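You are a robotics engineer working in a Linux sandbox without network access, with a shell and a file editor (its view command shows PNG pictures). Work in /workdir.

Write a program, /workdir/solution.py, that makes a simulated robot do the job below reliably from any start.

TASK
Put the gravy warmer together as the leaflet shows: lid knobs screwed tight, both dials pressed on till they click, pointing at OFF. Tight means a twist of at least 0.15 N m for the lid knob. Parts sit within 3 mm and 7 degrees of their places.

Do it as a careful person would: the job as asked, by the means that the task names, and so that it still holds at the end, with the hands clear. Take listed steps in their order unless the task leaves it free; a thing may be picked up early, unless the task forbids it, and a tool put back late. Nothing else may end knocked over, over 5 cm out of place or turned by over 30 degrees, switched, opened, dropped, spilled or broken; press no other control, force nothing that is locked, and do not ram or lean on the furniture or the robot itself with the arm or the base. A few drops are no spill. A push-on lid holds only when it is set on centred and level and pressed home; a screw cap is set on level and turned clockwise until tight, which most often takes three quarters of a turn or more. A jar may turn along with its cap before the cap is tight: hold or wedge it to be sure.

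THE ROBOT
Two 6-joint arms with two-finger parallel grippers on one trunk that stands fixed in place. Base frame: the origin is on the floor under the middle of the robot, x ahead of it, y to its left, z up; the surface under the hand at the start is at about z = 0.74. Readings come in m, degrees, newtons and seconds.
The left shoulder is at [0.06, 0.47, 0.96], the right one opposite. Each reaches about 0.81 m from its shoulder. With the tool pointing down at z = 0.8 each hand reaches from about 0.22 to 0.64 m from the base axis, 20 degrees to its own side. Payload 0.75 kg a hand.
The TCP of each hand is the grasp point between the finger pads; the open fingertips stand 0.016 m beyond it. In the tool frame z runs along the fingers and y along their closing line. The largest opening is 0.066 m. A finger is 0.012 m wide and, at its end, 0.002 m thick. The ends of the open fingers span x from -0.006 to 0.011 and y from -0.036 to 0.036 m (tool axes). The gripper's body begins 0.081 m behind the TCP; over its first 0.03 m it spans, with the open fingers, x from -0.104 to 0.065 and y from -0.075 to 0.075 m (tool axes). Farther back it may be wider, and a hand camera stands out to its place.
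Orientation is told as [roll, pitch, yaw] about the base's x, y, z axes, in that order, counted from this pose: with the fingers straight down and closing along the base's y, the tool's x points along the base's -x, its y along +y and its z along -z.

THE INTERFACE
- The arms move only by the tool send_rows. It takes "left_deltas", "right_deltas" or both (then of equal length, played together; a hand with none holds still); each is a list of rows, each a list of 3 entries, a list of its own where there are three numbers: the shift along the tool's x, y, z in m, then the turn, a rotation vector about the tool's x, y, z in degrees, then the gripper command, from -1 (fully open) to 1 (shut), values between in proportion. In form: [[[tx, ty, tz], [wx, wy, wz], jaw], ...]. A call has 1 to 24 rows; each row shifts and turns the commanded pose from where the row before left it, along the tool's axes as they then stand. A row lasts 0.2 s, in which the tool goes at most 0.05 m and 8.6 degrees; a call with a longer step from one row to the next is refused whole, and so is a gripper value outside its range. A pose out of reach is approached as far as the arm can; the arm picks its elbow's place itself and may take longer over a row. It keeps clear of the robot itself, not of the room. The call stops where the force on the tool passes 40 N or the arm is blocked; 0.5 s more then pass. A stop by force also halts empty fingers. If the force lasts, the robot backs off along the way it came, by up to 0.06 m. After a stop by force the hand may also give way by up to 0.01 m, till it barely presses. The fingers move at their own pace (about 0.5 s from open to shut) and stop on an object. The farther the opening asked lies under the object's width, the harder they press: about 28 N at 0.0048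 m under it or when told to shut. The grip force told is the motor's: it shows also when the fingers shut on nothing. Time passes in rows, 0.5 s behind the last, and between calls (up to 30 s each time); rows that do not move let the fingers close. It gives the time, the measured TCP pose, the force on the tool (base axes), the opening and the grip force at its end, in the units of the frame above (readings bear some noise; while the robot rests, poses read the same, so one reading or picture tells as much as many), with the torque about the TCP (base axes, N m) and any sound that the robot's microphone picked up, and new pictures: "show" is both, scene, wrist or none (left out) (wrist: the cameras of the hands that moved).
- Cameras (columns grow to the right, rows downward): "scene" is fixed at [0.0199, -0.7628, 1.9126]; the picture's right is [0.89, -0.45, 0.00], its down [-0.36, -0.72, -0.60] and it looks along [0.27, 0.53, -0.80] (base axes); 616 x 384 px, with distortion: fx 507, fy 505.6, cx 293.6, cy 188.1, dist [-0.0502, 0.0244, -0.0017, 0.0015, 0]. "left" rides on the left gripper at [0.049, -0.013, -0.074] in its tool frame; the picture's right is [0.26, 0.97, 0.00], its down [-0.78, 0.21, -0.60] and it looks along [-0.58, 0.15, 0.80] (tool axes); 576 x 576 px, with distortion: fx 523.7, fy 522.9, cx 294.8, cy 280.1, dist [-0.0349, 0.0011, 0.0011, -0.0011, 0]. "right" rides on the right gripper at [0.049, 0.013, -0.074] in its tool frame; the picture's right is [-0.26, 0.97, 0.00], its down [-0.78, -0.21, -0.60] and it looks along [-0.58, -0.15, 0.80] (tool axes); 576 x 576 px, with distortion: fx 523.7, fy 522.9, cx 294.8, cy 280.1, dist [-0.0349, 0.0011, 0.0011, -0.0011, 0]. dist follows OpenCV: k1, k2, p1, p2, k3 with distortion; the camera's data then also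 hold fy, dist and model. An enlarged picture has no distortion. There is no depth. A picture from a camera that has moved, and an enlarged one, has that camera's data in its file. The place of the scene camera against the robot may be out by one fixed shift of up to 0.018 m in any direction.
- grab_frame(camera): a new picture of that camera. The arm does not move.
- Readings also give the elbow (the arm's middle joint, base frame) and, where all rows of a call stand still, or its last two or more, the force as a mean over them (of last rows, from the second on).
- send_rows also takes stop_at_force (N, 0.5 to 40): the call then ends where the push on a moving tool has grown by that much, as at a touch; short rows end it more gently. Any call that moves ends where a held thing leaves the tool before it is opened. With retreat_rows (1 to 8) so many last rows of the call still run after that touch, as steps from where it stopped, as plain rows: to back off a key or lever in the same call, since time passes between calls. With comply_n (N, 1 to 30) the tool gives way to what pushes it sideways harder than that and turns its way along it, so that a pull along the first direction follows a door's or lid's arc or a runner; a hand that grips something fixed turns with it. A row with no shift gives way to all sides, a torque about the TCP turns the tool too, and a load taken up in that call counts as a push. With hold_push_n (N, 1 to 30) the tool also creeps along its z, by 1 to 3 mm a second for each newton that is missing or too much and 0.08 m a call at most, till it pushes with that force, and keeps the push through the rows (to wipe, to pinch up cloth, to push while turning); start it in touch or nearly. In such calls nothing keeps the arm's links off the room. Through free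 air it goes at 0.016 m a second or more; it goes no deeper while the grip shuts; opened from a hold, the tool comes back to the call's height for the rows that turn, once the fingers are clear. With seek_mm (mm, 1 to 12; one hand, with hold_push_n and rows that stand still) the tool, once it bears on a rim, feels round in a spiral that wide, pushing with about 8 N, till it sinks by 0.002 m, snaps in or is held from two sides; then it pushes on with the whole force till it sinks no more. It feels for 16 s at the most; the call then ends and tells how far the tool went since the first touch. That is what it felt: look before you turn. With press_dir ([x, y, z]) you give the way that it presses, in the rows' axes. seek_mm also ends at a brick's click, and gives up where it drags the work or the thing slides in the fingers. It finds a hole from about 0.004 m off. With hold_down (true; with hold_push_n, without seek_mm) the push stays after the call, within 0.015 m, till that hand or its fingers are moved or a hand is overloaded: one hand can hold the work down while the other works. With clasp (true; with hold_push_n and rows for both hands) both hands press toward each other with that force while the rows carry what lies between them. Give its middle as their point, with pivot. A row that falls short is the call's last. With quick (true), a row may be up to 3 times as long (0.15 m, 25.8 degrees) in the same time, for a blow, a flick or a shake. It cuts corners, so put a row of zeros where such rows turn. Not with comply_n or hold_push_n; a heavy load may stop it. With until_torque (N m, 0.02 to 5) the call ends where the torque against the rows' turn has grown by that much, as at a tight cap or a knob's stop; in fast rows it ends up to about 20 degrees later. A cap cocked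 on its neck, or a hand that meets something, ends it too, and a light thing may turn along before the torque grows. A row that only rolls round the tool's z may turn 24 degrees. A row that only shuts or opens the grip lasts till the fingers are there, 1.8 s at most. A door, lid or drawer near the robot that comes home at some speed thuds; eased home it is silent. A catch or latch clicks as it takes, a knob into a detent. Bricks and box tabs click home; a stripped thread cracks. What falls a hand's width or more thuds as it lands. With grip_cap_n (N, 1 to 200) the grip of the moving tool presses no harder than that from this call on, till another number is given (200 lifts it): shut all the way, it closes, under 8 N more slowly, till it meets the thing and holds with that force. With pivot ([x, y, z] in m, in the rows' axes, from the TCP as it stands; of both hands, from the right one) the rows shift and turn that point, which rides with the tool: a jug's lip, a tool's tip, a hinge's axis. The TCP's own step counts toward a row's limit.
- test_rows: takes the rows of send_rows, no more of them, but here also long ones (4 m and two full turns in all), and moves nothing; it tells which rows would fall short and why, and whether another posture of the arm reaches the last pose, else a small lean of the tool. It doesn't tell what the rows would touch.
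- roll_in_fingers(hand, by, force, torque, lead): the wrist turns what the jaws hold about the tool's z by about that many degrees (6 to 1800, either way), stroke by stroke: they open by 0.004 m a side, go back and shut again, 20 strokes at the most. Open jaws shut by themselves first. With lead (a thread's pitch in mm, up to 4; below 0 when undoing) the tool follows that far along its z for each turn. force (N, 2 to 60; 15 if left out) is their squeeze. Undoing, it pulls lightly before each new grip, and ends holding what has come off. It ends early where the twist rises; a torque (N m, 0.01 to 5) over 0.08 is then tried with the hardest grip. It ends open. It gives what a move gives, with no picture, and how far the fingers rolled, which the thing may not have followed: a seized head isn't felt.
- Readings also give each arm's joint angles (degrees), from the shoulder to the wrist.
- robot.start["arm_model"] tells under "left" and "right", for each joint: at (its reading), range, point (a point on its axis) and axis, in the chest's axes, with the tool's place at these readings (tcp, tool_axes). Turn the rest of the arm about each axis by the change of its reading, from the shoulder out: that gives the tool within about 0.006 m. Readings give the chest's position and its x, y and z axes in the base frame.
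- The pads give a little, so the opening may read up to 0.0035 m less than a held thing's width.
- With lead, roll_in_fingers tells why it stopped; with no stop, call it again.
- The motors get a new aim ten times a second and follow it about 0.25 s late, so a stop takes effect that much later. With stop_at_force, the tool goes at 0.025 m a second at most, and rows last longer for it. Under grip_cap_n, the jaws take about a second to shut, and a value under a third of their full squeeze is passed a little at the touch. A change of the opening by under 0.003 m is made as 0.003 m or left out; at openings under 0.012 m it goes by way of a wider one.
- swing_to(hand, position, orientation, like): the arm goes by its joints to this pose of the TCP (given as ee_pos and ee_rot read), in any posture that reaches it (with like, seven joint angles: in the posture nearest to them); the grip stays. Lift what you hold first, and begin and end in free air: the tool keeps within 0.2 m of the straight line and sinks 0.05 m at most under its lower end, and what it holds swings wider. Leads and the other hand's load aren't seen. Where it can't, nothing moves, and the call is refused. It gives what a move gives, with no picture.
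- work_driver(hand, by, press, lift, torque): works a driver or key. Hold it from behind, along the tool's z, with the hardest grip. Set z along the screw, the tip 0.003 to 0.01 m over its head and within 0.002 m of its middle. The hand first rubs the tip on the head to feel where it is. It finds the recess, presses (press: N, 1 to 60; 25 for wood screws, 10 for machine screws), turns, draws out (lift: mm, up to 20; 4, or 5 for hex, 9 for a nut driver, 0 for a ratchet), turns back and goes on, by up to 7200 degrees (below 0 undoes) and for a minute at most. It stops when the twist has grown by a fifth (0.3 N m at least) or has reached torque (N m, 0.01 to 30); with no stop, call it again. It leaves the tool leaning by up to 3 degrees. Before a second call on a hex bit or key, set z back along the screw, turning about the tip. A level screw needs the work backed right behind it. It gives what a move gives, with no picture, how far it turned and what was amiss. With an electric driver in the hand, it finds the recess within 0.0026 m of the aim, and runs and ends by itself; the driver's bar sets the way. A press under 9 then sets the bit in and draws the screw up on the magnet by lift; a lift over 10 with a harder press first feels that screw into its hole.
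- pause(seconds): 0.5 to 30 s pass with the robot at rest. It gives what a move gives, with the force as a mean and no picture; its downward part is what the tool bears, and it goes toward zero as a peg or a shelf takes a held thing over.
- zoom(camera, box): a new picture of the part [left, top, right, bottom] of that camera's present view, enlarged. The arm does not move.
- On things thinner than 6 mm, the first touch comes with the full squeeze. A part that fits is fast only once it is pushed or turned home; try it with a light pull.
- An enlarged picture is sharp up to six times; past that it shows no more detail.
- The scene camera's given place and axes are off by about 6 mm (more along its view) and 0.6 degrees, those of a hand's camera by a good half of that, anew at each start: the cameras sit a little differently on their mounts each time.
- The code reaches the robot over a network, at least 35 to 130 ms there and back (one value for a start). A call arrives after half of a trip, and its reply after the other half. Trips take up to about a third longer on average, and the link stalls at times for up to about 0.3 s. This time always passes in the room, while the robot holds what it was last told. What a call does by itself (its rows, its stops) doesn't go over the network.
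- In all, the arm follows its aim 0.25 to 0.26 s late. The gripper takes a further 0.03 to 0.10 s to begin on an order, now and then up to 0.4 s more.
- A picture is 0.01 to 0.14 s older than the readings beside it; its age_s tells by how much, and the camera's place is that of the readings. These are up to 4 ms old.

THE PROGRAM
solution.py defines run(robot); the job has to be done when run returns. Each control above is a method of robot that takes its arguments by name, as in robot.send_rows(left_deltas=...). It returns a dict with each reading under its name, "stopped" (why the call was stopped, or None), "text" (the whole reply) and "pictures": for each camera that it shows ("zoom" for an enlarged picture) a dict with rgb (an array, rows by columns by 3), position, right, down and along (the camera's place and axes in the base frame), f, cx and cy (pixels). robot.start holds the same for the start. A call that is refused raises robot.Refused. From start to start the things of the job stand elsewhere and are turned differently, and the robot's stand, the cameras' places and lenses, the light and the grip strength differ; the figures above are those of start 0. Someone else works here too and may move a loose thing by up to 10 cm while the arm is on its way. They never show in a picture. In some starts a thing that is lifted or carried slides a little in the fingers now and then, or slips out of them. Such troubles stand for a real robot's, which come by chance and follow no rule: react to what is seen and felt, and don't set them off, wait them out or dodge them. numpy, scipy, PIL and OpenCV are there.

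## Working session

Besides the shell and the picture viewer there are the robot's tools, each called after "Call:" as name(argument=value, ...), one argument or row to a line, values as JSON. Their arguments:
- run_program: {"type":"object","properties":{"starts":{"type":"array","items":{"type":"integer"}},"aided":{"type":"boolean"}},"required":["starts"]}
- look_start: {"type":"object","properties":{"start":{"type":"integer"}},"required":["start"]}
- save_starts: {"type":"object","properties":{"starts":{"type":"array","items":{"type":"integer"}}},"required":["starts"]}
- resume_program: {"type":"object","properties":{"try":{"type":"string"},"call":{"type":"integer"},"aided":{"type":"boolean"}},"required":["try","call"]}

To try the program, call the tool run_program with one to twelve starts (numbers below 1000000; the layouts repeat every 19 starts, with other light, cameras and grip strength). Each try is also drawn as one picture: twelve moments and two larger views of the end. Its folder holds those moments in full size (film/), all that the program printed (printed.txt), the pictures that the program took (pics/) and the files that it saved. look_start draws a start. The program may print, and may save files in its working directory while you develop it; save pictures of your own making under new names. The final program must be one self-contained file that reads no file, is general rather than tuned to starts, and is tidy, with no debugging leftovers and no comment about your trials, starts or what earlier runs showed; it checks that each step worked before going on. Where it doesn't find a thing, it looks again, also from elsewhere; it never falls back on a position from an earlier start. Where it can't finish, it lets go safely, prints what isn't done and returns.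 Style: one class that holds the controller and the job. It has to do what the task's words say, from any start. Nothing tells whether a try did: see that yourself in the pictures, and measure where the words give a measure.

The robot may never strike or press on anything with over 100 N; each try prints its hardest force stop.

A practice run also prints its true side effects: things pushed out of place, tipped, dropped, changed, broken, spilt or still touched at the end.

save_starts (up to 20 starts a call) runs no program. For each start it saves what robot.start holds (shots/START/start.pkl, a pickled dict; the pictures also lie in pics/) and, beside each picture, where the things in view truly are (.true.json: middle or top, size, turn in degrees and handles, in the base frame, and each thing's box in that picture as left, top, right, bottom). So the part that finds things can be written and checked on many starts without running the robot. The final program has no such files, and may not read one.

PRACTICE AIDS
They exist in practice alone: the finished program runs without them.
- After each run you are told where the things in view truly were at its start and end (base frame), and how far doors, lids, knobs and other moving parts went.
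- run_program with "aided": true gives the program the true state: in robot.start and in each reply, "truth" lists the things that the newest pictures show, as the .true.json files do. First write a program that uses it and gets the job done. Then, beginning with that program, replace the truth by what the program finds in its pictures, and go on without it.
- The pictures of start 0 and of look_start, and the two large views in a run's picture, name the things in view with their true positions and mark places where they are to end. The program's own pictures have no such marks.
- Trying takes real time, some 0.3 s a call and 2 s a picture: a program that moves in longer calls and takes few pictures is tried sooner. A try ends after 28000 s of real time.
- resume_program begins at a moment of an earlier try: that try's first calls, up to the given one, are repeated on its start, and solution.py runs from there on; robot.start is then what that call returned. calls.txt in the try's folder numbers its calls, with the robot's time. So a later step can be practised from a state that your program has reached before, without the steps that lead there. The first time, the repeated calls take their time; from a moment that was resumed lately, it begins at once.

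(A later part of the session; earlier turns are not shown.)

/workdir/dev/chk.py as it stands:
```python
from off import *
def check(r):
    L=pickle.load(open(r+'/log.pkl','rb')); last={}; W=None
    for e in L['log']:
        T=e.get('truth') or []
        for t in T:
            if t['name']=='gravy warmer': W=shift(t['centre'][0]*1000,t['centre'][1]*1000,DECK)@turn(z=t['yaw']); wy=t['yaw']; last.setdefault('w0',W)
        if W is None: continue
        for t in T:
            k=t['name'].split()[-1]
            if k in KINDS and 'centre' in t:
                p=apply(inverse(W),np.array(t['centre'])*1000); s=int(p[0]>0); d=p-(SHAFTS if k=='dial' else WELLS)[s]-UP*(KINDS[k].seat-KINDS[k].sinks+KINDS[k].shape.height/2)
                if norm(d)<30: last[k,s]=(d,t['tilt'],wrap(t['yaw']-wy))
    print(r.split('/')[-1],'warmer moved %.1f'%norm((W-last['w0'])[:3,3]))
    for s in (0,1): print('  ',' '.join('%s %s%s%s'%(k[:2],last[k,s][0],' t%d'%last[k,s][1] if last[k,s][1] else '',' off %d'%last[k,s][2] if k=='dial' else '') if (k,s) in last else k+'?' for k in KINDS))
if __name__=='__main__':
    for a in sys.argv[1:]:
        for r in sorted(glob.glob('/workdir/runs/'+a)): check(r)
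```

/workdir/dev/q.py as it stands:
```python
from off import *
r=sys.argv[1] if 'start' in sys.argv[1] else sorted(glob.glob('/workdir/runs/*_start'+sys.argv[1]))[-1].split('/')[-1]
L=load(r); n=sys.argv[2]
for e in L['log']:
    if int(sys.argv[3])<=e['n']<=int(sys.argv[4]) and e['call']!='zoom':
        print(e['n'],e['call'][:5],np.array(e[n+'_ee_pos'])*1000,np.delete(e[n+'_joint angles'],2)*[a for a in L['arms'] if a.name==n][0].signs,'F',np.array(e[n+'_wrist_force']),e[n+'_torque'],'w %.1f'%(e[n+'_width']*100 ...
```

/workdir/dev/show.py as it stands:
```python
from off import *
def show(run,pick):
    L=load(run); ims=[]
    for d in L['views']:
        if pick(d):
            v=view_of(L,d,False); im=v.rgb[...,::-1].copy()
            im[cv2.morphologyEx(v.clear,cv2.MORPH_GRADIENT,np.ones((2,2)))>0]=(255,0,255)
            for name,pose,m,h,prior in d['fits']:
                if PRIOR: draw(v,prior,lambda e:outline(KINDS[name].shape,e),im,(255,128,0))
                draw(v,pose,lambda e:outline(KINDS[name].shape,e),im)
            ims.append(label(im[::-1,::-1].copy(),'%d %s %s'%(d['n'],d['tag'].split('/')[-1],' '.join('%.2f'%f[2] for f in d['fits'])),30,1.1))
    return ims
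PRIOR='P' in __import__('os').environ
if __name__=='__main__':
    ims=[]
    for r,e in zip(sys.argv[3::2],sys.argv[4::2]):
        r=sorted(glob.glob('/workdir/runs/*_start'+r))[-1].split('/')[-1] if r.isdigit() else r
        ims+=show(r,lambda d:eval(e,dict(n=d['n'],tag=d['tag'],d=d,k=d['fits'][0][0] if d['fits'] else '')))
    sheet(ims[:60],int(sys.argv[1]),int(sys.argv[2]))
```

Call:
run_program(
  starts=[135,136,137,139,140,141,142,146,149,150],
  aided=true,
)

```text
start 135: the program ran to its end; ended at 1794 s after 1181 calls; force stops 0; side effects: none; picture: runs/023_start135/film.png
truly, at the start (base frame, m): gravy warmer middle [0.524, 0.02, 0.786], turned -172.0 degrees; red crock middle [0.607, 0.287, 0.79], turned -95.0 degrees; crock lid middle [0.409, 0.315, 0.772], turned 159.0 degrees; knob collar middle [0.594, 0.417, 0.757], turned -23.0 degrees; cream crock middle [0.699, -0.342, 0.787], turned 98.0 degrees; crock lid middle [0.446, -0.301, 0.772], turned 174.0 degrees; knob collar middle [0.595, -0.248, 0.757], turned 30.0 degrees; lid knob middle [0.542, 0.409, 0.765], turned -95.0 degrees; heat dial middle [0.448, 0.458, 0.756], turned 135.0 degrees; lid knob middle [0.571, -0.387, 0.765], turned -15.0 degrees; heat dial middle [0.478, -0.444, 0.755], turned -78.0 degrees; right crock board middle [0.523, -0.32, 0.746], turned -87.0 degrees
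truly, at the end (base frame, m): gravy warmer middle [0.524, 0.02, 0.786], turned -172.0 degrees; red crock middle [0.601, 0.008, 0.808], turned 177.0 degrees; crock lid middle [0.602, 0.008, 0.858], turned -110.0 degrees; knob collar middle [0.602, 0.009, 0.865], turned -179.0 degrees; cream crock middle [0.452, -0.014, 0.808], turned 77.0 degrees; crock lid middle [0.453, -0.013, 0.858], turned 58.0 degrees; knob collar middle [0.453, -0.014, 0.865], turned -142.0 degrees; lid knob middle [0.602, 0.008, 0.883], turned 75.0 degrees; heat dial middle [0.588, 0.1, 0.831], turned -173.0 degrees; lid knob middle [0.453, -0.013, 0.883], turned -131.0 degrees; heat dial middle [0.44, 0.079, 0.831], turned -172.0 degrees; blue napkin middle [0.546, -0.59, 0.759], its own corners [[0.582, -0.485, 0.741], [0.636, -0.597, 0.741], [0.457, -0.671, 0.742], [0.53, -0.6, 0.784]], 24% lying open; right crock board middle [0.523, -0.32, 0.746], turned -87.0 degrees; left crock board middle [0.535, 0.331, 0.746], turned -95.0 degrees
The gravy warmer is put together.

start 136: the program ran to its end; ended at 1653 s after 1058 calls; force stops 0; side effects: none; picture: runs/023_start136/film.png
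truly, at the start (base frame, m): gravy warmer middle [0.466, 0.044, 0.786], turned 155.0 degrees; red crock middle [0.546, 0.289, 0.79], turned -92.0 degrees; crock lid middle [0.317, 0.305, 0.772], turned -142.0 degrees; knob collar middle [0.551, 0.405, 0.757], turned -92.0 degrees; cream crock middle [0.567, -0.187, 0.79], turned 93.0 degrees; crock lid middle [0.402, -0.247, 0.772], turned -90.0 degrees; knob collar middle [0.345, -0.344, 0.757], turned -145.0 degrees; lid knob middle [0.476, 0.408, 0.765], turned -92.0 degrees; heat dial middle [0.415, 0.438, 0.761], turned -150.0 degrees; lid knob middle [0.513, -0.448, 0.753], turned 133.0 degrees; heat dial middle [0.372, -0.422, 0.749], turned -43.0 degrees; left crock board middle [0.473, 0.33, 0.746], turned -92.0 degrees; right crock board middle [0.48, -0.285, 0.746], turned -90.0 degrees
truly, at the end (base frame, m): gravy warmer middle [0.466, 0.045, 0.786], turned 155.0 degrees; red crock middle [0.524, -0.008, 0.808], turned -78.0 degrees; crock lid middle [0.388, 0.054, 0.858], turned 96.0 degrees; knob collar middle [0.388, 0.055, 0.865], turned -2.0 degrees; cream crock middle [0.388, 0.055, 0.808], turned 95.0 degrees; crock lid middle [0.525, -0.008, 0.858], turned 62.0 degrees; knob collar middle [0.525, -0.009, 0.865], turned 8.0 degrees; lid knob middle [0.388, 0.054, 0.883], turned 37.0 degrees; heat dial middle [0.563, 0.077, 0.831], turned 155.0 degrees; lid knob middle [0.525, -0.008, 0.883], turned 63.0 degrees; heat dial middle [0.427, 0.14, 0.831], turned 157.0 degrees; blue napkin middle [0.496, -0.59, 0.759], its own corners [[0.532, -0.484, 0.741], [0.586, -0.597, 0.741], [0.408, -0.671, 0.742], [0.48, -0.6, 0.784]], 24% lying open; left crock board middle [0.473, 0.33, 0.746],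 turned -92.0 degrees; right crock board middle [0.48, -0.285, 0.746], turned -90.0 degrees
The gravy warmer is put together.

start 137: the program ran to its end; ended at 1614 s after 1058 calls; force stops 0; side effects: none; picture: runs/023_start137/film.png
truly, at the start (base frame, m): gravy warmer middle [0.409, 0.07, 0.786], turned -113.0 degrees; red crock middle [0.505, 0.337, 0.79], turned -90.0 degrees; crock lid middle [0.352, 0.337, 0.772], turned -90.0 degrees; knob collar middle [0.523, 0.455, 0.757], turned -30.0 degrees; cream crock middle [0.505, -0.197, 0.79], turned -90.0 degrees; crock lid middle [0.352, -0.197, 0.772], turned -90.0 degrees; knob collar middle [0.548, -0.291, 0.757], turned -159.0 degrees; lid knob middle [0.415, 0.467, 0.765], turned -26.0 degrees; heat dial middle [0.291, 0.511, 0.755], turned 11.0 degrees; lid knob middle [0.504, -0.391, 0.753], turned -136.0 degrees; heat dial middle [0.38, -0.329, 0.761], turned -102.0 degrees; right crock board middle [0.43, -0.235, 0.746], turned -90.0 degrees; left crock board middle [0.43, 0.375, 0.746], turned -90.0 degrees
truly, at the end (base frame, m): gravy warmer middle [0.409, 0.07, 0.786], turned -113.0 degrees; red crock middle [0.46, 0.129, 0.808], turned -115.0 degrees; crock lid middle [0.46, 0.13, 0.858], turned 90.0 degrees; knob collar middle [0.46, 0.131, 0.865], turned 87.0 degrees; cream crock middle [0.4, -0.009, 0.808], turned -89.0 degrees; crock lid middle [0.401, -0.009, 0.858], turned 38.0 degrees; knob collar middle [0.401, -0.009, 0.865], turned 40.0 degrees; lid knob middle [0.46, 0.13, 0.883], turned 111.0 degrees; heat dial middle [0.375, 0.167, 0.831], turned -114.0 degrees; lid knob middle [0.401, -0.009, 0.883], turned 122.0 degrees; heat dial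 middle [0.315, 0.029, 0.831], turned -112.0 degrees; blue napkin middle [0.446, -0.54, 0.759], its own corners [[0.482, -0.435, 0.741], [0.536, -0.547, 0.741], [0.357, -0.621, 0.742], [0.43, -0.55, 0.784]], 24% lying open; left crock board middle [0.43, 0.375, 0.746], turned -90.0 degrees; right crock board middle [0.43, -0.235, 0.746], turned -90.0 degrees
The gravy warmer is put together.

start 139: the program ran to its end; ended at 1903 s after 1365 calls; force stops 0; side effects: none; picture: runs/023_start139/film.png
truly, at the start (base frame, m): gravy warmer middle [0.523, -0.066, 0.786], turned 13.0 degrees; red crock middle [0.599, 0.243, 0.79], turned -94.0 degrees; crock lid middle [0.446, 0.175, 0.772], turned 19.0 degrees; knob collar middle [0.62, 0.344, 0.757], turned 61.0 degrees; cream crock middle [0.605, -0.297, 0.79], turned -90.0 degrees; crock lid middle [0.452, -0.297, 0.772], turned -90.0 degrees; knob collar middle [0.729, -0.356, 0.745], turned -165.0 degrees; lid knob middle [0.558, 0.362, 0.765], turned 173.0 degrees; heat dial middle [0.424, 0.3, 0.761], turned -77.0 degrees; lid knob middle [0.62, -0.477, 0.753], turned -159.0 degrees; heat dial middle [0.426, -0.438, 0.761], turned -52.0 degrees; right crock board middle [0.53, -0.335, 0.746], turned -90.0 degrees; left crock board middle [0.526, 0.286, 0.746], turned -94.0 degrees
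truly, at the end (base frame, m): gravy warmer middle [0.523, -0.066, 0.786], turned 12.0 degrees; red crock middle [0.445, -0.058, 0.808], turned -106.0 degrees; crock lid middle [0.591, -0.027, 0.858], turned -79.0 degrees; knob collar middle [0.446, -0.058, 0.865], turned 178.0 degrees; cream crock middle [0.59, -0.027, 0.808], turned -113.0 degrees; crock lid middle [0.445, -0.058, 0.858], turned 83.0 degrees; knob collar middle [0.592, -0.028, 0.865], turned 107.0 degrees; lid knob middle [0.445, -0.058, 0.883], turned 6.0 degrees; heat dial middle [0.464, -0.15, 0.831], turned 12.0 degrees; lid knob middle [0.591, -0.027, 0.883], turned 141.0 degrees; heat dial middle [0.611, -0.118, 0.831], turned 13.0 degrees; right crock board middle [0.53, -0.335, 0.746], turned -90.0 degrees; left crock board middle [0.526, 0.286, 0.746], turned -94.0 degrees; blue napkin middle [0.546, -0.64, 0.759], its own corners [[0.582, -0.535, 0.741], [0.636, -0.647, 0.741], [0.457, -0.721, 0.742], [0.53, -0.65, 0.784]], 24% lying open
The gravy warmer is put together.

start 140: the program ran to its end; ended at 1959 s after 1205 calls; force stops 1, the hardest at 40 N; side effects: none; picture: runs/023_start140/film.png
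truly, at the start (base frame, m): gravy warmer middle [0.463, 0.108, 0.786], turned -13.0 degrees; red crock middle [0.555, 0.387, 0.79], turned -90.0 degrees; crock lid middle [0.398, 0.425, 0.772], turned 95.0 degrees; knob collar middle [0.555, 0.503, 0.757], turned -90.0 degrees; cream crock middle [0.62, -0.202, 0.786], turned 170.0 degrees; crock lid middle [0.354, -0.141, 0.772], turned -48.0 degrees; knob collar middle [0.617, -0.311, 0.745], turned -49.0 degrees; lid knob middle [0.504, 0.529, 0.765], turned -35.0 degrees; heat dial middle [0.393, 0.548, 0.755], turned 82.0 degrees; lid knob middle [0.419, -0.259, 0.765], turned -151.0 degrees; heat dial middle [0.307, -0.256, 0.761], turned -112.0 degrees; right crock board middle [0.445, -0.175, 0.746], turned -92.0 degrees
truly, at the end (base frame, m): gravy warmer middle [0.463, 0.108, 0.786], turned -13.0 degrees; red crock middle [0.396, 0.148, 0.808], turned -133.0 degrees; crock lid middle [0.397, 0.149, 0.858], turned 46.0 degrees; knob collar middle [0.397, 0.148, 0.865], turned -147.0 degrees; cream crock middle [0.542, 0.115, 0.808], turned -154.0 degrees; crock lid middle [0.543, 0.114, 0.858], turned 130.0 degrees; knob collar middle [0.543, 0.114, 0.865], turned -178.0 degrees; lid knob middle [0.543, 0.114, 0.883], turned 130.0 degrees; heat dial middle [0.374, 0.057, 0.831], turned -13.0 degrees; lid knob middle [0.397, 0.149, 0.883], turned -81.0 degrees; heat dial middle [0.521, 0.023, 0.831], turned -14.0 degrees; blue napkin middle [0.496, -0.49, 0.759], its own corners [[0.532, -0.385, 0.741], [0.586, -0.497, 0.741], [0.407, -0.571, 0.742], [0.48, -0.5, 0.784]], 24% lying open; left crock board middle [0.48, 0.425, 0.746], turned -90.0 degrees; right crock board middle [0.445, -0.175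, 0.746], turned -92.0 degrees
Setback: the crock is not at the fingers.
Setback: the crock is not where it was.
Setback: the right arm was stopped: stopped in row 9 (right hand): the arm was blocked; the commanded pose is 
Setback: the right arm was stopped: stopped in row 8 (right hand): the force on the tool passed its limit at 4
The gravy warmer is put together.

start 141: the program ran to its end; ended at 1869 s after 1218 calls; force stops 0; side effects: none; picture: runs/023_start141/film.png
truly, at the start (base frame, m): gravy warmer middle [0.542, -0.052, 0.786], turned -89.0 degrees; red crock middle [0.546, 0.238, 0.79], turned -82.0 degrees; crock lid middle [0.335, 0.192, 0.772], turned -56.0 degrees; knob collar middle [0.531, 0.353, 0.757], turned -82.0 degrees; cream crock middle [0.555, -0.297, 0.79], turned -90.0 degrees; crock lid middle [0.402, -0.297, 0.772], turned -90.0 degrees; knob collar middle [0.416, -0.517, 0.745], turned 107.0 degrees; lid knob middle [0.456, 0.343, 0.765], turned -82.0 degrees; heat dial middle [0.282, 0.353, 0.755], turned -92.0 degrees; lid knob middle [0.522, -0.503, 0.753], turned -128.0 degrees; heat dial middle [0.467, -0.425, 0.761], turned -76.0 degrees; right crock board middle [0.48, -0.335, 0.746], turned -90.0 degrees; left crock board middle [0.467, 0.266, 0.746], turned -82.0 degrees; blue napkin middle [0.496, -0.64, 0.759], its own corners [[0.532, -0.535, 0.741], [0.586, -0.647, 0.741], [0.407, -0.721, 0.742], [0.48, -0.65, 0.784]], 24% lying open
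truly, at the end (base frame, m): gravy warmer middle [0.543, -0.052, 0.786], turned -89.0 degrees; red crock middle [0.566, 0.024, 0.808], turned -55.0 degrees; crock lid middle [0.565, 0.023, 0.858], turned 90.0 degrees; knob collar middle [0.565, 0.024, 0.865], turned 164.0 degrees; cream crock middle [0.568, -0.127, 0.808], turned -128.0 degrees; crock lid middle [0.569, -0.126, 0.858], turned 130.0 degrees; knob collar middle [0.569, -0.126, 0.865], turned 159.0 degrees; lid knob middle [0.565, 0.023, 0.883], turned 153.0 degrees; heat dial middle [0.471, 0.022, 0.831], turned -90.0 degrees; lid knob middle [0.569, -0.126, 0.883], turned -109.0 degrees; heat dial middle [0.474, -0.128, 0.831], turned -89.0 degrees; right crock board middle [0.48, -0.335, 0.746], turned -90.0 degrees; blue napkin middle [0.496, -0.64, 0.759], its own corners [[0.532, -0.535, 0.741], [0.586, -0.647, 0.741], [0.407, -0.721, 0.742], [0.48, -0.65, 0.784]], 24% lying open; left crock board middle [0.467, 0.266, 0.746], turned -82.0 degrees
Setback: the right arm was stopped: stopped in row 6 (right hand): the held thing left the tool; the commanded
Setback: the right arm was stopped: stopped in row 6 (right hand): the held thing left the tool; the commanded
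The gravy warmer is put together.

start 142: the program ran to its end; ended at 1724 s after 1112 calls; force stops 0; side effects: none; picture: runs/023_start142/film.png
truly, at the start (base frame, m): gravy warmer middle [0.446, 0.126, 0.786], turned 169.0 degrees; red crock middle [0.535, 0.357, 0.79], turned -165.0 degrees; crock lid middle [0.345, 0.367, 0.772], turned -138.0 degrees; knob collar middle [0.542, 0.522, 0.757], turned -82.0 degrees; cream crock middle [0.554, -0.145, 0.79], turned -97.0 degrees; crock lid middle [0.376, -0.139, 0.772], turned 7.0 degrees; knob collar middle [0.371, -0.333, 0.745], turned -15.0 degrees; lid knob middle [0.498, 0.515, 0.765], turned 2.0 degrees; heat dial middle [0.396, 0.481, 0.761], turned -52.0 degrees; lid knob middle [0.551, -0.306, 0.753], turned -154.0 degrees; heat dial middle [0.386, -0.241, 0.761], turned -27.0 degrees; right crock board middle [0.475, -0.173, 0.746], turned -97.0 degrees; left crock board middle [0.478, 0.435, 0.746], turned -82.0 degrees
truly, at the end (base frame, m): gravy warmer middle [0.446, 0.125, 0.786], turned 169.0 degrees; red crock middle [0.516, 0.088, 0.808], turned -160.0 degrees; crock lid middle [0.516, 0.087, 0.858], turned 87.0 degrees; knob collar middle [0.367, 0.117, 0.865], turned 80.0 degrees; cream crock middle [0.368, 0.117, 0.808], turned -104.0 degrees; crock lid middle [0.367, 0.117, 0.858], turned -72.0 degrees; lid knob middle [0.516, 0.087, 0.883], turned 172.0 degrees; heat dial middle [0.385, 0.208, 0.831], turned 170.0 degrees; lid knob middle [0.367, 0.117, 0.883], turned -154.0 degrees; heat dial middle [0.532, 0.18, 0.831], turned 169.0 degrees; blue napkin middle [0.496, -0.49, 0.759], its own corners [[0.532, -0.385, 0.741], [0.586, -0.497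, 0.741], [0.407, -0.571, 0.742], [0.48, -0.5, 0.784]], 24% lying open; left crock board middle [0.478, 0.435, 0.746], turned -82.0 degrees; right crock board middle [0.475, -0.173, 0.746], turned -97.0 degrees
The gravy warmer is put together.

start 146: the program ran to its end; ended at 1884 s after 1185 calls; force stops 0; side effects: none; picture: runs/023_start146/film.png
truly, at the start (base frame, m): gravy warmer middle [0.443, 0.02, 0.786], turned -89.0 degrees; red crock middle [0.596, 0.308, 0.788], turned -176.0 degrees; crock lid middle [0.352, 0.287, 0.772], turned -90.0 degrees; knob collar middle [0.496, 0.417, 0.757], turned 127.0 degrees; cream crock middle [0.593, -0.303, 0.786], turned 6.0 degrees; crock lid middle [0.336, -0.241, 0.772], turned -88.0 degrees; knob collar middle [0.31, -0.451, 0.745], turned -16.0 degrees; lid knob middle [0.425, 0.422, 0.765], turned 88.0 degrees; heat dial middle [0.303, 0.417, 0.761], turned 12.0 degrees; lid knob middle [0.436, -0.398, 0.757], turned 2.0 degrees; heat dial middle [0.247, -0.345, 0.755], turned -79.0 degrees; right crock board middle [0.416, -0.276, 0.746], turned -88.0 degrees; left crock board middle [0.43, 0.325, 0.746], turned -90.0 degrees
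truly, at the end (base frame, m): gravy warmer middle [0.443, 0.02, 0.786], turned -89.0 degrees; red crock middle [0.466, 0.094, 0.808], turned 136.0 degrees; crock lid middle [0.466, 0.094, 0.858], turned 135.0 degrees; knob collar middle [0.466, 0.094, 0.865], turned -92.0 degrees; cream crock middle [0.468, -0.056, 0.808], turned 25.0 degrees; crock lid middle [0.468, -0.056, 0.858], turned 70.0 degrees; knob collar middle [0.468, -0.057, 0.865], turned 17.0 degrees; lid knob middle [0.466, 0.094, 0.883], turned 151.0 degrees; heat dial middle [0.372, 0.094, 0.831], turned -91.0 degrees; lid knob middle [0.468, -0.056, 0.883], turned -23.0 degrees; heat dial middle [0.374, -0.056, 0.831], turned -87.0 degrees; blue napkin middle [0.446, -0.59, 0.759], its own corners [[0.482, -0.485, 0.741], [0.536, -0.597, 0.741], [0.357, -0.671, 0.742], [0.43, -0.6, 0.784]], 24% lying open; left crock board middle [0.43, 0.325, 0.746], turned -90.0 degrees; right crock board middle [0.416, -0.276, 0.746], turned -88.0 degrees
The gravy warmer is put together.

start 149: the program ran to its end; ended at 1915 s after 1174 calls; force stops 0; side effects: none; picture: runs/023_start149/film.png
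truly, at the start (base frame, m): gravy warmer middle [0.528, 0.052, 0.786], turned 0.0 degrees; red crock middle [0.611, 0.296, 0.79], turned -83.0 degrees; crock lid middle [0.46, 0.277, 0.772], turned -83.0 degrees; knob collar middle [0.581, 0.42, 0.757], turned -23.0 degrees; cream crock middle [0.59, -0.218, 0.79], turned -96.0 degrees; crock lid middle [0.395, -0.198, 0.772], turned -153.0 degrees; knob collar middle [0.616, -0.447, 0.745], turned 84.0 degrees; lid knob middle [0.522, 0.402, 0.765], turned -83.0 degrees; heat dial middle [0.403, 0.361, 0.761], turned -77.0 degrees; lid knob middle [0.528, -0.35, 0.765], turned 152.0 degrees; heat dial middle [0.334, -0.352, 0.749], turned 175.0 degrees; right crock board middle [0.511, -0.248, 0.746], turned -96.0 degrees; left crock board middle [0.532, 0.324, 0.746], turned -83.0 degrees
truly, at the end (base frame, m): gravy warmer middle [0.528, 0.052, 0.786], turned 0.0 degrees; red crock middle [0.453, 0.076, 0.808], turned -116.0 degrees; crock lid middle [0.604, 0.076, 0.858], turned 69.0 degrees; knob collar middle [0.603, 0.076, 0.865], turned 108.0 degrees; cream crock middle [0.602, 0.076, 0.808], turned -134.0 degrees; crock lid middle [0.453, 0.076, 0.858], turned 107.0 degrees; knob collar middle [0.453, 0.075, 0.865], turned 24.0 degrees; lid knob middle [0.604, 0.076, 0.883], turned 49.0 degrees; heat dial middle [0.453, -0.018, 0.831], turned 1.0 degrees; lid knob middle [0.453, 0.076, 0.883], turned 70.0 degrees; heat dial middle [0.603, -0.018, 0.831], turned -2.0 degrees; blue napkin middle [0.546, -0.59, 0.759], its own corners [[0.582, -0.485, 0.741], [0.636, -0.597, 0.741], [0.457, -0.671, 0.742], [0.53, -0.6, 0.784]], 24% lying open; left crock board middle [0.532, 0.324, 0.746], turned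 -83.0 degrees; right crock board middle [0.511, -0.248, 0.746], turned -96.0 degrees
The gravy warmer is put together.

start 150: the program ran to its end; ended at 1823 s after 1167 calls; force stops 0; side effects: none; picture: runs/023_start150/film.png
truly, at the start (base frame, m): gravy warmer middle [0.53, -0.004, 0.786], turned -93.0 degrees; red crock middle [0.559, 0.296, 0.79], turned -97.0 degrees; crock lid middle [0.407, 0.314, 0.772], turned -97.0 degrees; cream crock middle [0.555, -0.247, 0.79], turned -90.0 degrees; crock lid middle [0.334, -0.267, 0.772], turned 57.0 degrees; knob collar middle [0.72, -0.293, 0.745], turned 48.0 degrees; lid knob middle [0.499, 0.42, 0.765], turned -97.0 degrees; heat dial middle [0.451, 0.448, 0.761], turned 179.0 degrees; lid knob middle [0.429, -0.433, 0.753], turned -24.0 degrees; heat dial middle [0.335, -0.404, 0.756], turned -148.0 degrees; right crock board middle [0.48, -0.285, 0.746], turned -90.0 degrees; left crock board middle [0.489, 0.343, 0.746], turned -97.0 degrees
truly, at the end (base frame, m): gravy warmer middle [0.53, -0.003, 0.786], turned -93.0 degrees; red crock middle [0.558, 0.071, 0.808], turned -84.0 degrees; crock lid middle [0.558, 0.071, 0.858], turned -50.0 degrees; cream crock middle [0.55, -0.079, 0.808], turned -117.0 degrees; crock lid middle [0.55, -0.079, 0.858], turned 173.0 degrees; knob collar middle [0.551, -0.079, 0.865], turned -117.0 degrees; lid knob middle [0.558, 0.071, 0.883], turned -81.0 degrees; heat dial middle [0.463, 0.075, 0.831], turned -93.0 degrees; lid knob middle [0.55, -0.079, 0.883], turned -110.0 degrees; blue napkin middle [0.496, -0.59, 0.759], its own corners [[0.532, -0.485, 0.741], [0.586, -0.597, 0.741], [0.407, -0.671, 0.742], [0.48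, -0.6, 0.784]], 24% lying open; left crock board middle [0.489, 0.343, 0.746], turned -97.0 degrees; right crock board middle [0.48, -0.285, 0.746], turned -90.0 degrees
Setback: the seat of the knob is not where it was.
The gravy warmer is put together.
```

```bash
cd /workdir && python3 dev/chk.py '023_start*' 2>&1 | sed -E 's/\[ +/[/g; s/ +/ /g; s/ -?0\.[0-9 ]?\]/]/g' | cut -c1-220; for s in 135 136 137 139 140 141 142 146 149 150; do echo -n "== $s"; awk '/> screw_down/{on=1} on&&/stance/{printf "\n%s %s %d: ",$3,$5,$7-$6} on&&/orbit.*push 1[04]/{printf "%d ",$7*100} on&&/!!/{printf "!"} on&&/> centre/{printf "C"}' runs/023_start$s/log.txt; echo; done
```

```text
023_start135 warmer moved 0.0
 di [0.5 0.7] off -1 cr [0.4 -0.3] li [-0.6 -0.2] co [-0.7 -1.2] kn [-0.6 -0.2]
 di [-0. 0.9] off 0 cr [1. 0.7] li [-0.1 -0.1] co [0. 0.9] kn [-0.1 -0.1]
023_start136 warmer moved 1.0
 di [0.6 1.] off 0 cr [0. 0.6] li [-0.9 0.2] co [-1.3 1.1] kn [-0.9 0.2]
 di [0.5 1.4] off 2 cr [-0.1 1.] li [-0.5 1.9] co [-0.1 1.] kn [-0.5 1.9]
023_start137 warmer moved 0.0
 di [-1. 1.8] off -1 cr [0.8 1.] li [-0.2 0.6] co [-1.1 0.2] kn [-0.2 0.6]
 di [-0.5 0.5] off 1 cr [1.2 -0.3] li [0.8 0.6] co [0.8 0.6] kn [0.8 0.6]
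023_start139 warmer moved 0.0
 di [-0.2 1.1] off 0 cr [0.4 1.1] li [0.4 1.1] co [1.3 0.9] kn [0.4 1.1]
 di [0.3 1.8] off 1 cr [-1.4 1.3] li [-0.4 1.1] co [0.4 -0.1] kn [-0.4 1.1]
023_start140 warmer moved 0.0
 di [-0.2 1.3] off 0 cr [0.7 1.] li [1.5 2.2] co [1.7 1.2] kn [1.5 2.2]
 di [0.6 1.2] off -1 cr [0.4 1.7] li [1.6 0.9] co [1.6 0.9] kn [1.6 0.9]
023_start141 warmer moved 1.0
 di [-0.2 0.3] off -1 cr [-0.6 1.4] li [0.4 0.4] co [-0.6 0.4] kn [0.4 0.4]
 di [-0.2 0.7] off 0 cr [0.4 0.8] li [-0.6 1.8] co [-0.6 1.8] kn [-0.6 1.8]
023_start142 warmer moved 1.0
 di [1.1 0.6] off 0 cr [-0.8 0.1] li [-1. 1.] co [-0.8 0.1] kn [-1. 1.]
 di [0.7 1.2] off 1 cr [0. -0.2] li [1. 0.] co [1. 0.] kn [1. 0.]
023_start146 warmer moved 0.0
 di [-0.2 1.3] off -2 cr [1.4 1.4] li [1.4 1.4] co [1.4 1.4] kn [1.4 1.4]
 di [-0.2 0.7] off 2 cr [1.4 0.8] li [1.4 0.8] co [2.4 0.8] kn [1.4 0.8]
023_start149 warmer moved 0.0
 di [0. 1.] off 1 cr [0. 1.1] li [0. 1.1] co [0. 0.1] kn [0. 1.1]
 di [0. 1.] off -2 cr [-1. 1.1] li [1. 1.1] co [0. 1.1] kn [1. 1.1]
023_start150 warmer moved 1.0
 di [0.6 0.] off 0 cr [-0.4 1.2] li [-0.4 1.2] co [-0.3 0.2] kn [-0.4 1.2]
 di [0.8 0.9] off 1 cr [-0.2 1.1] li [-0.2 1.1] co [-0.2 2.] kn [-0.2 1.1]
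== 135
left 55 60: 42 36 40 41 43 28 39 41 41 39 39 42 42 36 43 28 42 40 38 42 37 33 36 50 61 68 70 C
right 35 120: 26 -2 26 11 25 30 27 30 23 27 30 47 61 55 CCC!
== 136
right 45 90: 23 24 21 26 28 28 26 25 28 30 23 28 24 23 24 61 64 61 CC
left 30 130: 15 17 20 22 19 22 14 22 22 9 51 44 55 C!
== 137
right 35 130: 28 28 27 28 25 28 24 23 28 24 50 54 56 C
left 30 130: 22 22 27 24 22 26 25 13 21 21 44 51 61 CC!
== 139
right 50 60: 34 34 30 23 33 31 32 37 28 33 37 36 40 35 30 38 32 36 30 33 35 32 36 60 67 70 
right 35 130: 22 27 26 24 34 35 25 33 33 30 60 71 66 CCCCCCC!
== 140
left 10 130: 12 10 5 9 5 10 9 6 6 0 17 25 32 41 38 C
left 40 110: 31 25 27 25 30 33 28 32 34 26 37 33 54 61 68 CC!
== 141
left 50 80: 21 13 23 28 25 30 27 23 24 30 26 22 24 19 27 24 28 54 65 54 C
right 40 110: 21 26 25 28 24 24 26 28 23 24 24 23 57 64 40 52 57 66 C!
== 142
left 10 130: 4 7 5 -3 9 6 -2 9 4 6 42 36 38 C
left 35 120: 24 23 24 24 22 24 30 18 12 24 17 59 66 62 C!
== 146
right 35 130: 26 26 27 26 25 22 22 22 28 28 49 60 45 CC
left 35 130: 23 27 33 25 26 28 21 27 28 33 56 79 61 CCC!
== 149
left 35 130: 28 30 28 26 16 27 27 22 27 24 47 60 63 C
left 50 90: 33 31 38 36 33 38 34 33 31 35 33 34 34 35 38 41 57 54 64 CC!
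== 150
right 40 110: 30 31 31 32 34 33 36 28 33 32 31 34 54 68 65 C
left 40 100: 28 23 31 33 28 27 32 30 27 30 32 28 28 36 53 61 57 CC!
```

```bash
cd /workdir && f() { sed -E 's/\[ +/[/g; s/ +/ /g' | cut -c1-135; }; grep -B7 -A3 '!! Setback' runs/023_start140/log.txt | f; echo; grep -B6 -A16 '!! Setback' runs/023_start141/log.txt | f; echo;  grep -B5 '!! Setback' runs/023_start150/log.txt | f
```

```text
226 route crock 1 cost 9.7 right lean 40 ('via', array([446.3, 131.3, 822.1]), 0) 3.4s
226 > inspect right t=323
229 learn True 0.95/250 [0.2 1.2 0. -0.2]
229 > examine right crock1 t=340
231 m crock 0.66/405 d [1.9 -1.1 1.8] tilt 10.1 [610.5 -209.2 748.8] T [2.9 7.4 -0.2] 10 170.0
231 > pick right crock1 t=344
236 m crock 0.04/221 FAIL d [0. 0. 0.] tilt 10.1 [610.5 -209.2 748.8] 
!! Setback: the crock is not at the fingers.
236 > recover t=350
241 > search crock1 t=356
241 > install crock1 t=356
--
246 m crock 0.06/371 FAIL d [0. 0. 0.] tilt 10.1 [610.5 -209.2 748.8] 
246 > notice right t=369
250 m crock 0.00/422 FAIL d [0. 0. 0.] tilt 10.1 [610.5 -209.2 748.8] 
250 > notice right t=373
254 m crock 0.09/175 FAIL d [0. 0. 0.] tilt 10.1 [610.5 -209.2 748.8] 
254 > notice right t=379
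256 identify [680.4 -212.8 780. ] ('crock', '0.64', array([709.3, -229.8, 740.2]), 0)
!! Setback: the crock is not where it was.
256 > recover t=379
261 > search crock1 t=387
261 > install crock1 t=387
--
265 > pick right crock1 t=400
270 m crock 0.68/213 d [-0.3 -1.6 -0.3] tilt 0.2 [709.2 -231.1 740.1] T [3.8 10.9 -0.1] 0 168.0
272 settle 1 [-0.7 -1.2 -2.5] [0.5 -0. -0.9]
274 closed 9.6
277 m crock 0.07/182 d [0.8 -2. -0.6] tilt 4.8 [710.1 -235.3 758.5] T [-2.4 14.6 -0.3] 3 175.0
277 > put_down right t=417
 #278 STOPPED stopped in row 9 (right hand): the arm was blocked; the commanded pose is now the measured one
!! Setback: the right arm was stopped: stopped in row 9 (right hand): the arm was blocked; the commanded pose is now the measured one.
279 > recover t=422
282 > put_down right t=426
 #284 STOPPED stopped in row 8 (right hand): the force on the tool passed its limit at 40 N (the readings are from after the stop); the
!! Setback: the right arm was stopped: stopped in row 8 (right hand): the force on the tool passed its limit at 40 N (the readings are 
285 > recover t=431
288 > put_down right t=435
294 m crock 0.57/114 d [-2.4 -2.3 -0.7] tilt 1.7 [499.1 -143.8 784.6] T [1. 5.5 1.4] 1 -107.0

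379 m lid 0.67/368 d [-0.2 0.2 -0. ] tilt 0.4 [401.7 -304.1 751.7] T [0.4 7. -0.4] 0 -90.0
380 settle 1 [2.6 0. 0.7] [-0.4 0. -0.3]
382 closed 16.8
384 m lid 0.71/306 d [-0.4 0.2 -0.3] tilt 0.4 [403.1 -303.7 776.2] T [0.1 6.6 0.1] 0 -90.0
384 > place right t=567
 #385 STOPPED stopped in row 6 (right hand): the held thing left the tool; the commanded pose is now the measured one
!! Setback: the right arm was stopped: stopped in row 6 (right hand): the held thing left the tool; the commanded pose is now the measu
386 > recover t=571
393 > search lid1 t=578
394 > notice right t=583
396 identify [402. -294. 780.] ('lid', '0.82', array([406.8, -297.3, 751.6]), 0)
397 identify [683. -238. 757.] ('collar', '0.63', array([679. , -248.6, 771.4]), 87)
397 > install lid1 t=583
397 route lid 1 cost 2.0 right lean 30 direct 1.9s
397 > inspect right crock1 t=583
399 learn True 0.86/155 [-0.1 0.1 -0. 0.1]
400 m crock 0.72/387 d [-0.1 -0.2 0.2] tilt 0.2 w [74.9 22.1 -51.6] T [-4.1 10.1 -0.5] 0 -104.0
400 > examine right lid1 t=593
402 m lid 0.80/358 d [0.8 -0.5 0.4] tilt 0.0 [407.6 -297.8 751.9] T [-0.6 6.8 0.4] 0 -91.0
402 > pick right lid1 t=596
407 m lid 0.85/375 d [-0.2 -1.1 -0. ] tilt 0.3 [407.4 -298.8 751.9] T [-0.5 7.9 0.4] 0 -91.0
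409 m lid 0.75/367 d [-0. -0.1 -0.2] tilt 0.3 [407.3 -299. 751.7] T [-0.4 8. 0.6] 0 -91.0
411 settle 2 [0.6 1.2 0.6] [0.4 -0.8 0.8]
413 closed 16.8
415 m lid 0.69/312 d [0.1 0.3 -0.1] tilt 0.4 [407.9 -298.5 775.2] T [0. 7.5 0.1] 0 -91.0
415 > place right t=614
 #416 HEARD thud
 #416 STOPPED stopped in row 6 (right hand): the held thing left the tool; the commanded pose is now the measured one
!! Setback: the right arm was stopped: stopped in row 6 (right hand): the held thing left the tool; the commanded pose is now the measu
417 > recover t=618
424 > search lid1 t=626
425 > notice right t=630
427 identify [402. -294. 780.] ('lid', '0.82', array([411.6, -297.8, 752.2]), 0)
428 identify [683. -238. 757.] ('collar', '0.63', array([679.5, -249. , 772.5]), 87)
428 > install lid1 t=630
428 route lid 1 cost 2.1 right lean 30 direct 0.7s
428 > inspect right crock1 t=630
430 learn True 0.88/155 [0.1 0.1 -0. -0. ]
431 m crock 0.75/386 d [-0.1 -0. -0.3] tilt 0.1 w [75. 21.9 -51.9] T [-4.1 10.1 -0.3] 0 -104.0
431 > examine right lid1 t=640
433 m lid 0.77/358 d [0.2 -0.3 -0.1] tilt 0.1 [411.9 -298. 752.1] T [0.1 7. 0.2] 0 -91.0
433 > pick right lid1 t=644
438 m lid 0.86/363 d [-0.7 -0.7 -0.4] tilt 0.3 [411.3 -298.7 751.7] T [0.8 7.7 0.6] 0 -91.0
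440 m lid 0.75/366 d [-0.1 0.3 -0.3] tilt 0.4 [411.2 -298.4 751.4] T [0.9 7.4 0.9] 0 -91.0
440 settle 0 [0.2 -0. 0.4] [0.2 -0. 0.4]

502 closed 31.9
504 m knob 0.88/147 d [-0.2 -0.1 -0.1] tilt 0.3 [431.6 -433.1 764.3] T [-2.6 0.1 -1.3] 0 -24.0
504 > place right t=737
509 m knob 0.87/148 d [-0. -0. -0.] tilt 0.6 w [76.2 21.3 84.5] T [-3.1 -1.7 -1.1] 0 63.0
510 glide [1. 0.1 -2. ] F [2. 2. 5.] e69
!! Setback: the seat of the knob is not where it was.
```

```bash
cd /workdir/dev && python3 q.py 140 right 271 293 | cut -c1-150; echo; python3 q.py 141 right 381 387 | cut -c1-150;  python3 q.py 141 right 413 417 | cut -c1-150; python3 q.py 141 right 441 449 | cut -c1-150; python3 show.py 4 400 140 "n in (270,277)" 141 "n in (384,397,444)" 150 "n in (509,511)"
```

```text
271 send_ [ 676.7 -249.4  810.2] [ 26.6  51.5  68.4 -51.4  30.4  93.3] F [-12.9  -6.4   5.2] [-0.08, 0.13, -0.25] w 30.0  
272 send_ [ 677.5 -248.3  811.9] [ 26.6  51.5  68.3 -51.5  30.   93.2] F [11.2  6.2 -6.8] [-0.17, 0.11, -0.18] w 30.0  
273 send_ [ 677.6 -248.3  812. ] [ 26.6  51.5  68.3 -51.6  30.   93.5] F [ 1.6  0.7 -1.9] [0.05, 0.03, 0.03] w 30.0  
274 send_ [ 677.8 -246.9  812.3] [ 26.7  51.4  68.2 -51.3  29.9  92.9] F [-2.  -0.4  0.1] [0.05, 0.03, -0.02] w 9.6  
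275 send_ [ 677.  -247.3  832.2] [ 26.7  49.3  68.1 -48.1  31.6  88.7] F [  1.7   1.  -11.4] [-0.06, -0.06, 0.18] w 9.2  
278 send_ [ 679.  -252.5  855.3] [ 26.6  49.   62.3 -39.9  40.4  76.7] F [ 5.9  2.7 -0.9] [-0.27, 0.21, -0.15] w 9.2 stopped in row 9 (ri 
279 swing [ 678.8 -253.6  855.4] [ 26.6  49.   62.3 -40.2  40.6  76.6] F [ 1.6  0.7 -3.4] [-0.16, 0.17, -0.07] w 9.2  
280 send_ [ 679.2 -253.5  855.5] [ 26.6  49.   62.3 -40.4  40.5  76.5] F [ 9.6  5.6 -3.6] [-0.27, 0.29, -0.24] w 9.2  
281 send_ [ 679.2 -253.4  855.5] [ 26.6  49.   62.3 -40.4  40.4  76.5] F [10.   5.  -2.8] [-0.23, 0.29, -0.22] w 9.2  
282 send_ [ 679.1 -253.9  867.1] [ 26.6  48.1  61.7 -39.3  41.9  74.4] F [  4.5   2.3 -11.2] [-0.14, -0.1, 0.16] w 9.2  
283 send_ [ 676.1 -256.   871.8] [ 26.6  48.   60.2 -36.9  45.   70.7] F [ 11.9   5.1 -15. ] [-0.11, -0.13, 0.11] w 9.2  
284 send_ [ 669.3 -255.6  859.1] [ 26.4  48.1  61.5 -34.3  44.6  65.9] F [-2.3 -1.  -2.1] [0.05, -0.07, 0.1] w 9.2 stopped in row 8 (ri 
285 swing [ 669.3 -256.7  859.4] [ 26.4  48.   61.5 -34.7  44.8  65.9] F [ 0.  -0.1 -3.7] [-0.13, 0.14, -0.05] w 9.2  
286 send_ [ 669.6 -257.1  859.8] [ 26.4  48.   61.5 -35.   44.8  65.9] F [ 1.7 -0.1 -4.9] [0.0, -0.01, 0.03] w 9.2  
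287 send_ [ 669.6 -257.1  859.8] [ 26.4  48.   61.5 -35.   44.8  65.9] F [ 0.  -0.7 -5.1] [0.01, -0.02, 0.05] w 9.2  
288 send_ [ 669.3 -257.6  871.2] [ 26.4  47.4  60.4 -33.8  46.8  64. ] F [  1.6   1.4 -10.2] [-0.06, -0.17, 0.11] w 9.2  
289 send_ [ 670.  -257.7  896. ] [ 26.4  45.9  58.2 -32.   50.   60.9] F [  4.9   3.1 -10.5] [-0.12, -0.19, 0.09] w 9.2  
290 send_ [ 564.7 -191.7  876. ] [ 24.3  35.2  77.5  18.8  45.8 -17.8] F [17.2  8.8 -7. ] [-0.28, 0.02, 0.09] w 9.2  
291 send_ [ 535.4 -166.6  896.7] [ 23.2  30.9  85.4  41.2  44.1 -51.7] F [15.3  7.9 -8. ] [-0.13, -0.22, -0.06] w 9.2  
292 send_ [ 535.6 -167.4  849.2] [ 23.1  35.4  87.6  46.4  39.3 -59.2] F [1.3 1.2 0.7] [-0.19, 0.0, 0.22] w 9.2  
293 swing [ 535.7 -167.9  848.8] [ 23.1  35.4  87.6  46.1  39.2 -59.2] F [-1.5  0.  -5.4] [-0.13, -0.38, -0.19] w 9.2  

381 send_ [ 401.3 -300.9  782.9] [  12.6   23.4  124.6   56.2   33.1 -116.3] F [-5.  -0.5 -1.2] [-0.1, -0.2, -0.15] w 37.1  
382 send_ [ 401.5 -300.6  782.8] [  12.6   23.4  124.6   56.2   33.  -116.1] F [ 1.1 -2.4  1.8] [0.15, 0.21, 0.2] w 16.8  
383 send_ [ 403.3 -300.3  807.9] [  12.7   19.4  124.2   51.2   35.5 -109.8] F [-1.2  0.2 -9.6] [-0.08, -0.18, -0.22] w 16.8  
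385 send_ [ 405.4 -299.6  912.7] [ 12.7   5.1 118.8  36.5  49.6 -89.8] F [-2.2 -0.2  1. ] [-0.1, -0.02, 0.0] w 0.0 stopped in row 6 (ri 
386 swing [ 405.2 -299.6  912.7] [ 12.7   5.1 118.8  36.5  49.6 -89.8] F [-1.4  0.7 -3.2] [-0.14, -0.22, -0.09] w 0.0  
387 send_ [ 404.9 -299.5  912.7] [ 12.7   5.1 118.8  36.5  49.8 -89.8] F [-1.1 -0.3 -4.1] [-0.05, -0.21, -0.11] w 0.0  
413 send_ [ 401.9 -284.8  783.6] [ 42.2  24.6 122.2 -54.6  34.8 117.8] F [ 2.1  2.9 -0.6] [-0.27, 0.03, -0.26] w 16.8  
414 send_ [ 402.6 -284.6  807.4] [ 42.2  20.8 121.9 -50.1  37.4 112.3] F [-1.2 -2.2 -8.9] [0.23, -0.07, 0.19] w 16.8  
416 send_ [ 402.6 -284.7  915.6] [ 42.3   6.2 116.8 -36.7  51.8  93.5] F [-1.6 -2.5 -1.8] [0.27, -0.06, 0.11] w 0.0 stopped in row 6 (ri thud
417 swing [ 402.9 -285.   915.8] [ 42.4   6.2 116.8 -36.8  51.9  93.5] F [ 4.5  3.8 -0.6] [-0.1, 0.14, -0.16] w 0.0  
441 send_ [ 413.5 -293.9  783.2] [  12.    30.6  109.9   39.5   50.9 -126.9] F [-0.1 -0.1 -0.6] [-0.16, -0.24, -0.09] w 37.1  
442 send_ [ 413.4 -293.9  783.2] [  12.    30.6  109.9   39.5   51.  -127. ] F [-0.9 -0.7 -0.4] [-0.13, -0.23, -0.06] w 16.8  
443 send_ [ 414.1 -292.8  807.9] [  12.1   27.1  109.6   37.8   53.7 -124. ] F [-2.  -0.7 -8.1] [0.0, -0.24, -0.17] w 16.8  
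445 send_ [ 413.6 -292.7  947.7] [  12.1   11.8  102.    31.3   72.7 -109.4] F [-0.6  0.3 -8.8] [0.07, -0.21, -0.15] w 16.8  
446 send_ [ 561.5 -128.2  946.6] [34.6 32.5 69.6 -1.2 47.2  2.9] F [-12.7  -9.4  -2.6] [-0.07, 0.3, -0.01] w 16.8  
447 send_ [ 562.8 -124.2  947.3] [35.  32.9 69.1 -1.9 46.8  4.9] F [-11.   -7.6  -2.2] [-0.1, 0.28, -0.01] w 16.8  
448 send_ [ 562.5 -126.2  914.6] [34.8 34.4 72.7 -1.9 41.6  5.2] F [2.7 1.5 3.2] [-0.12, 0.35, 0.0] w 16.8  
449 swing [ 562.2 -126.1  913.9] [34.8 34.4 72.8 -1.8 41.6  5.2] F [-6.5 -4.2 -4.9] [0.09, -0.27, 0.02] w 16.8  
```

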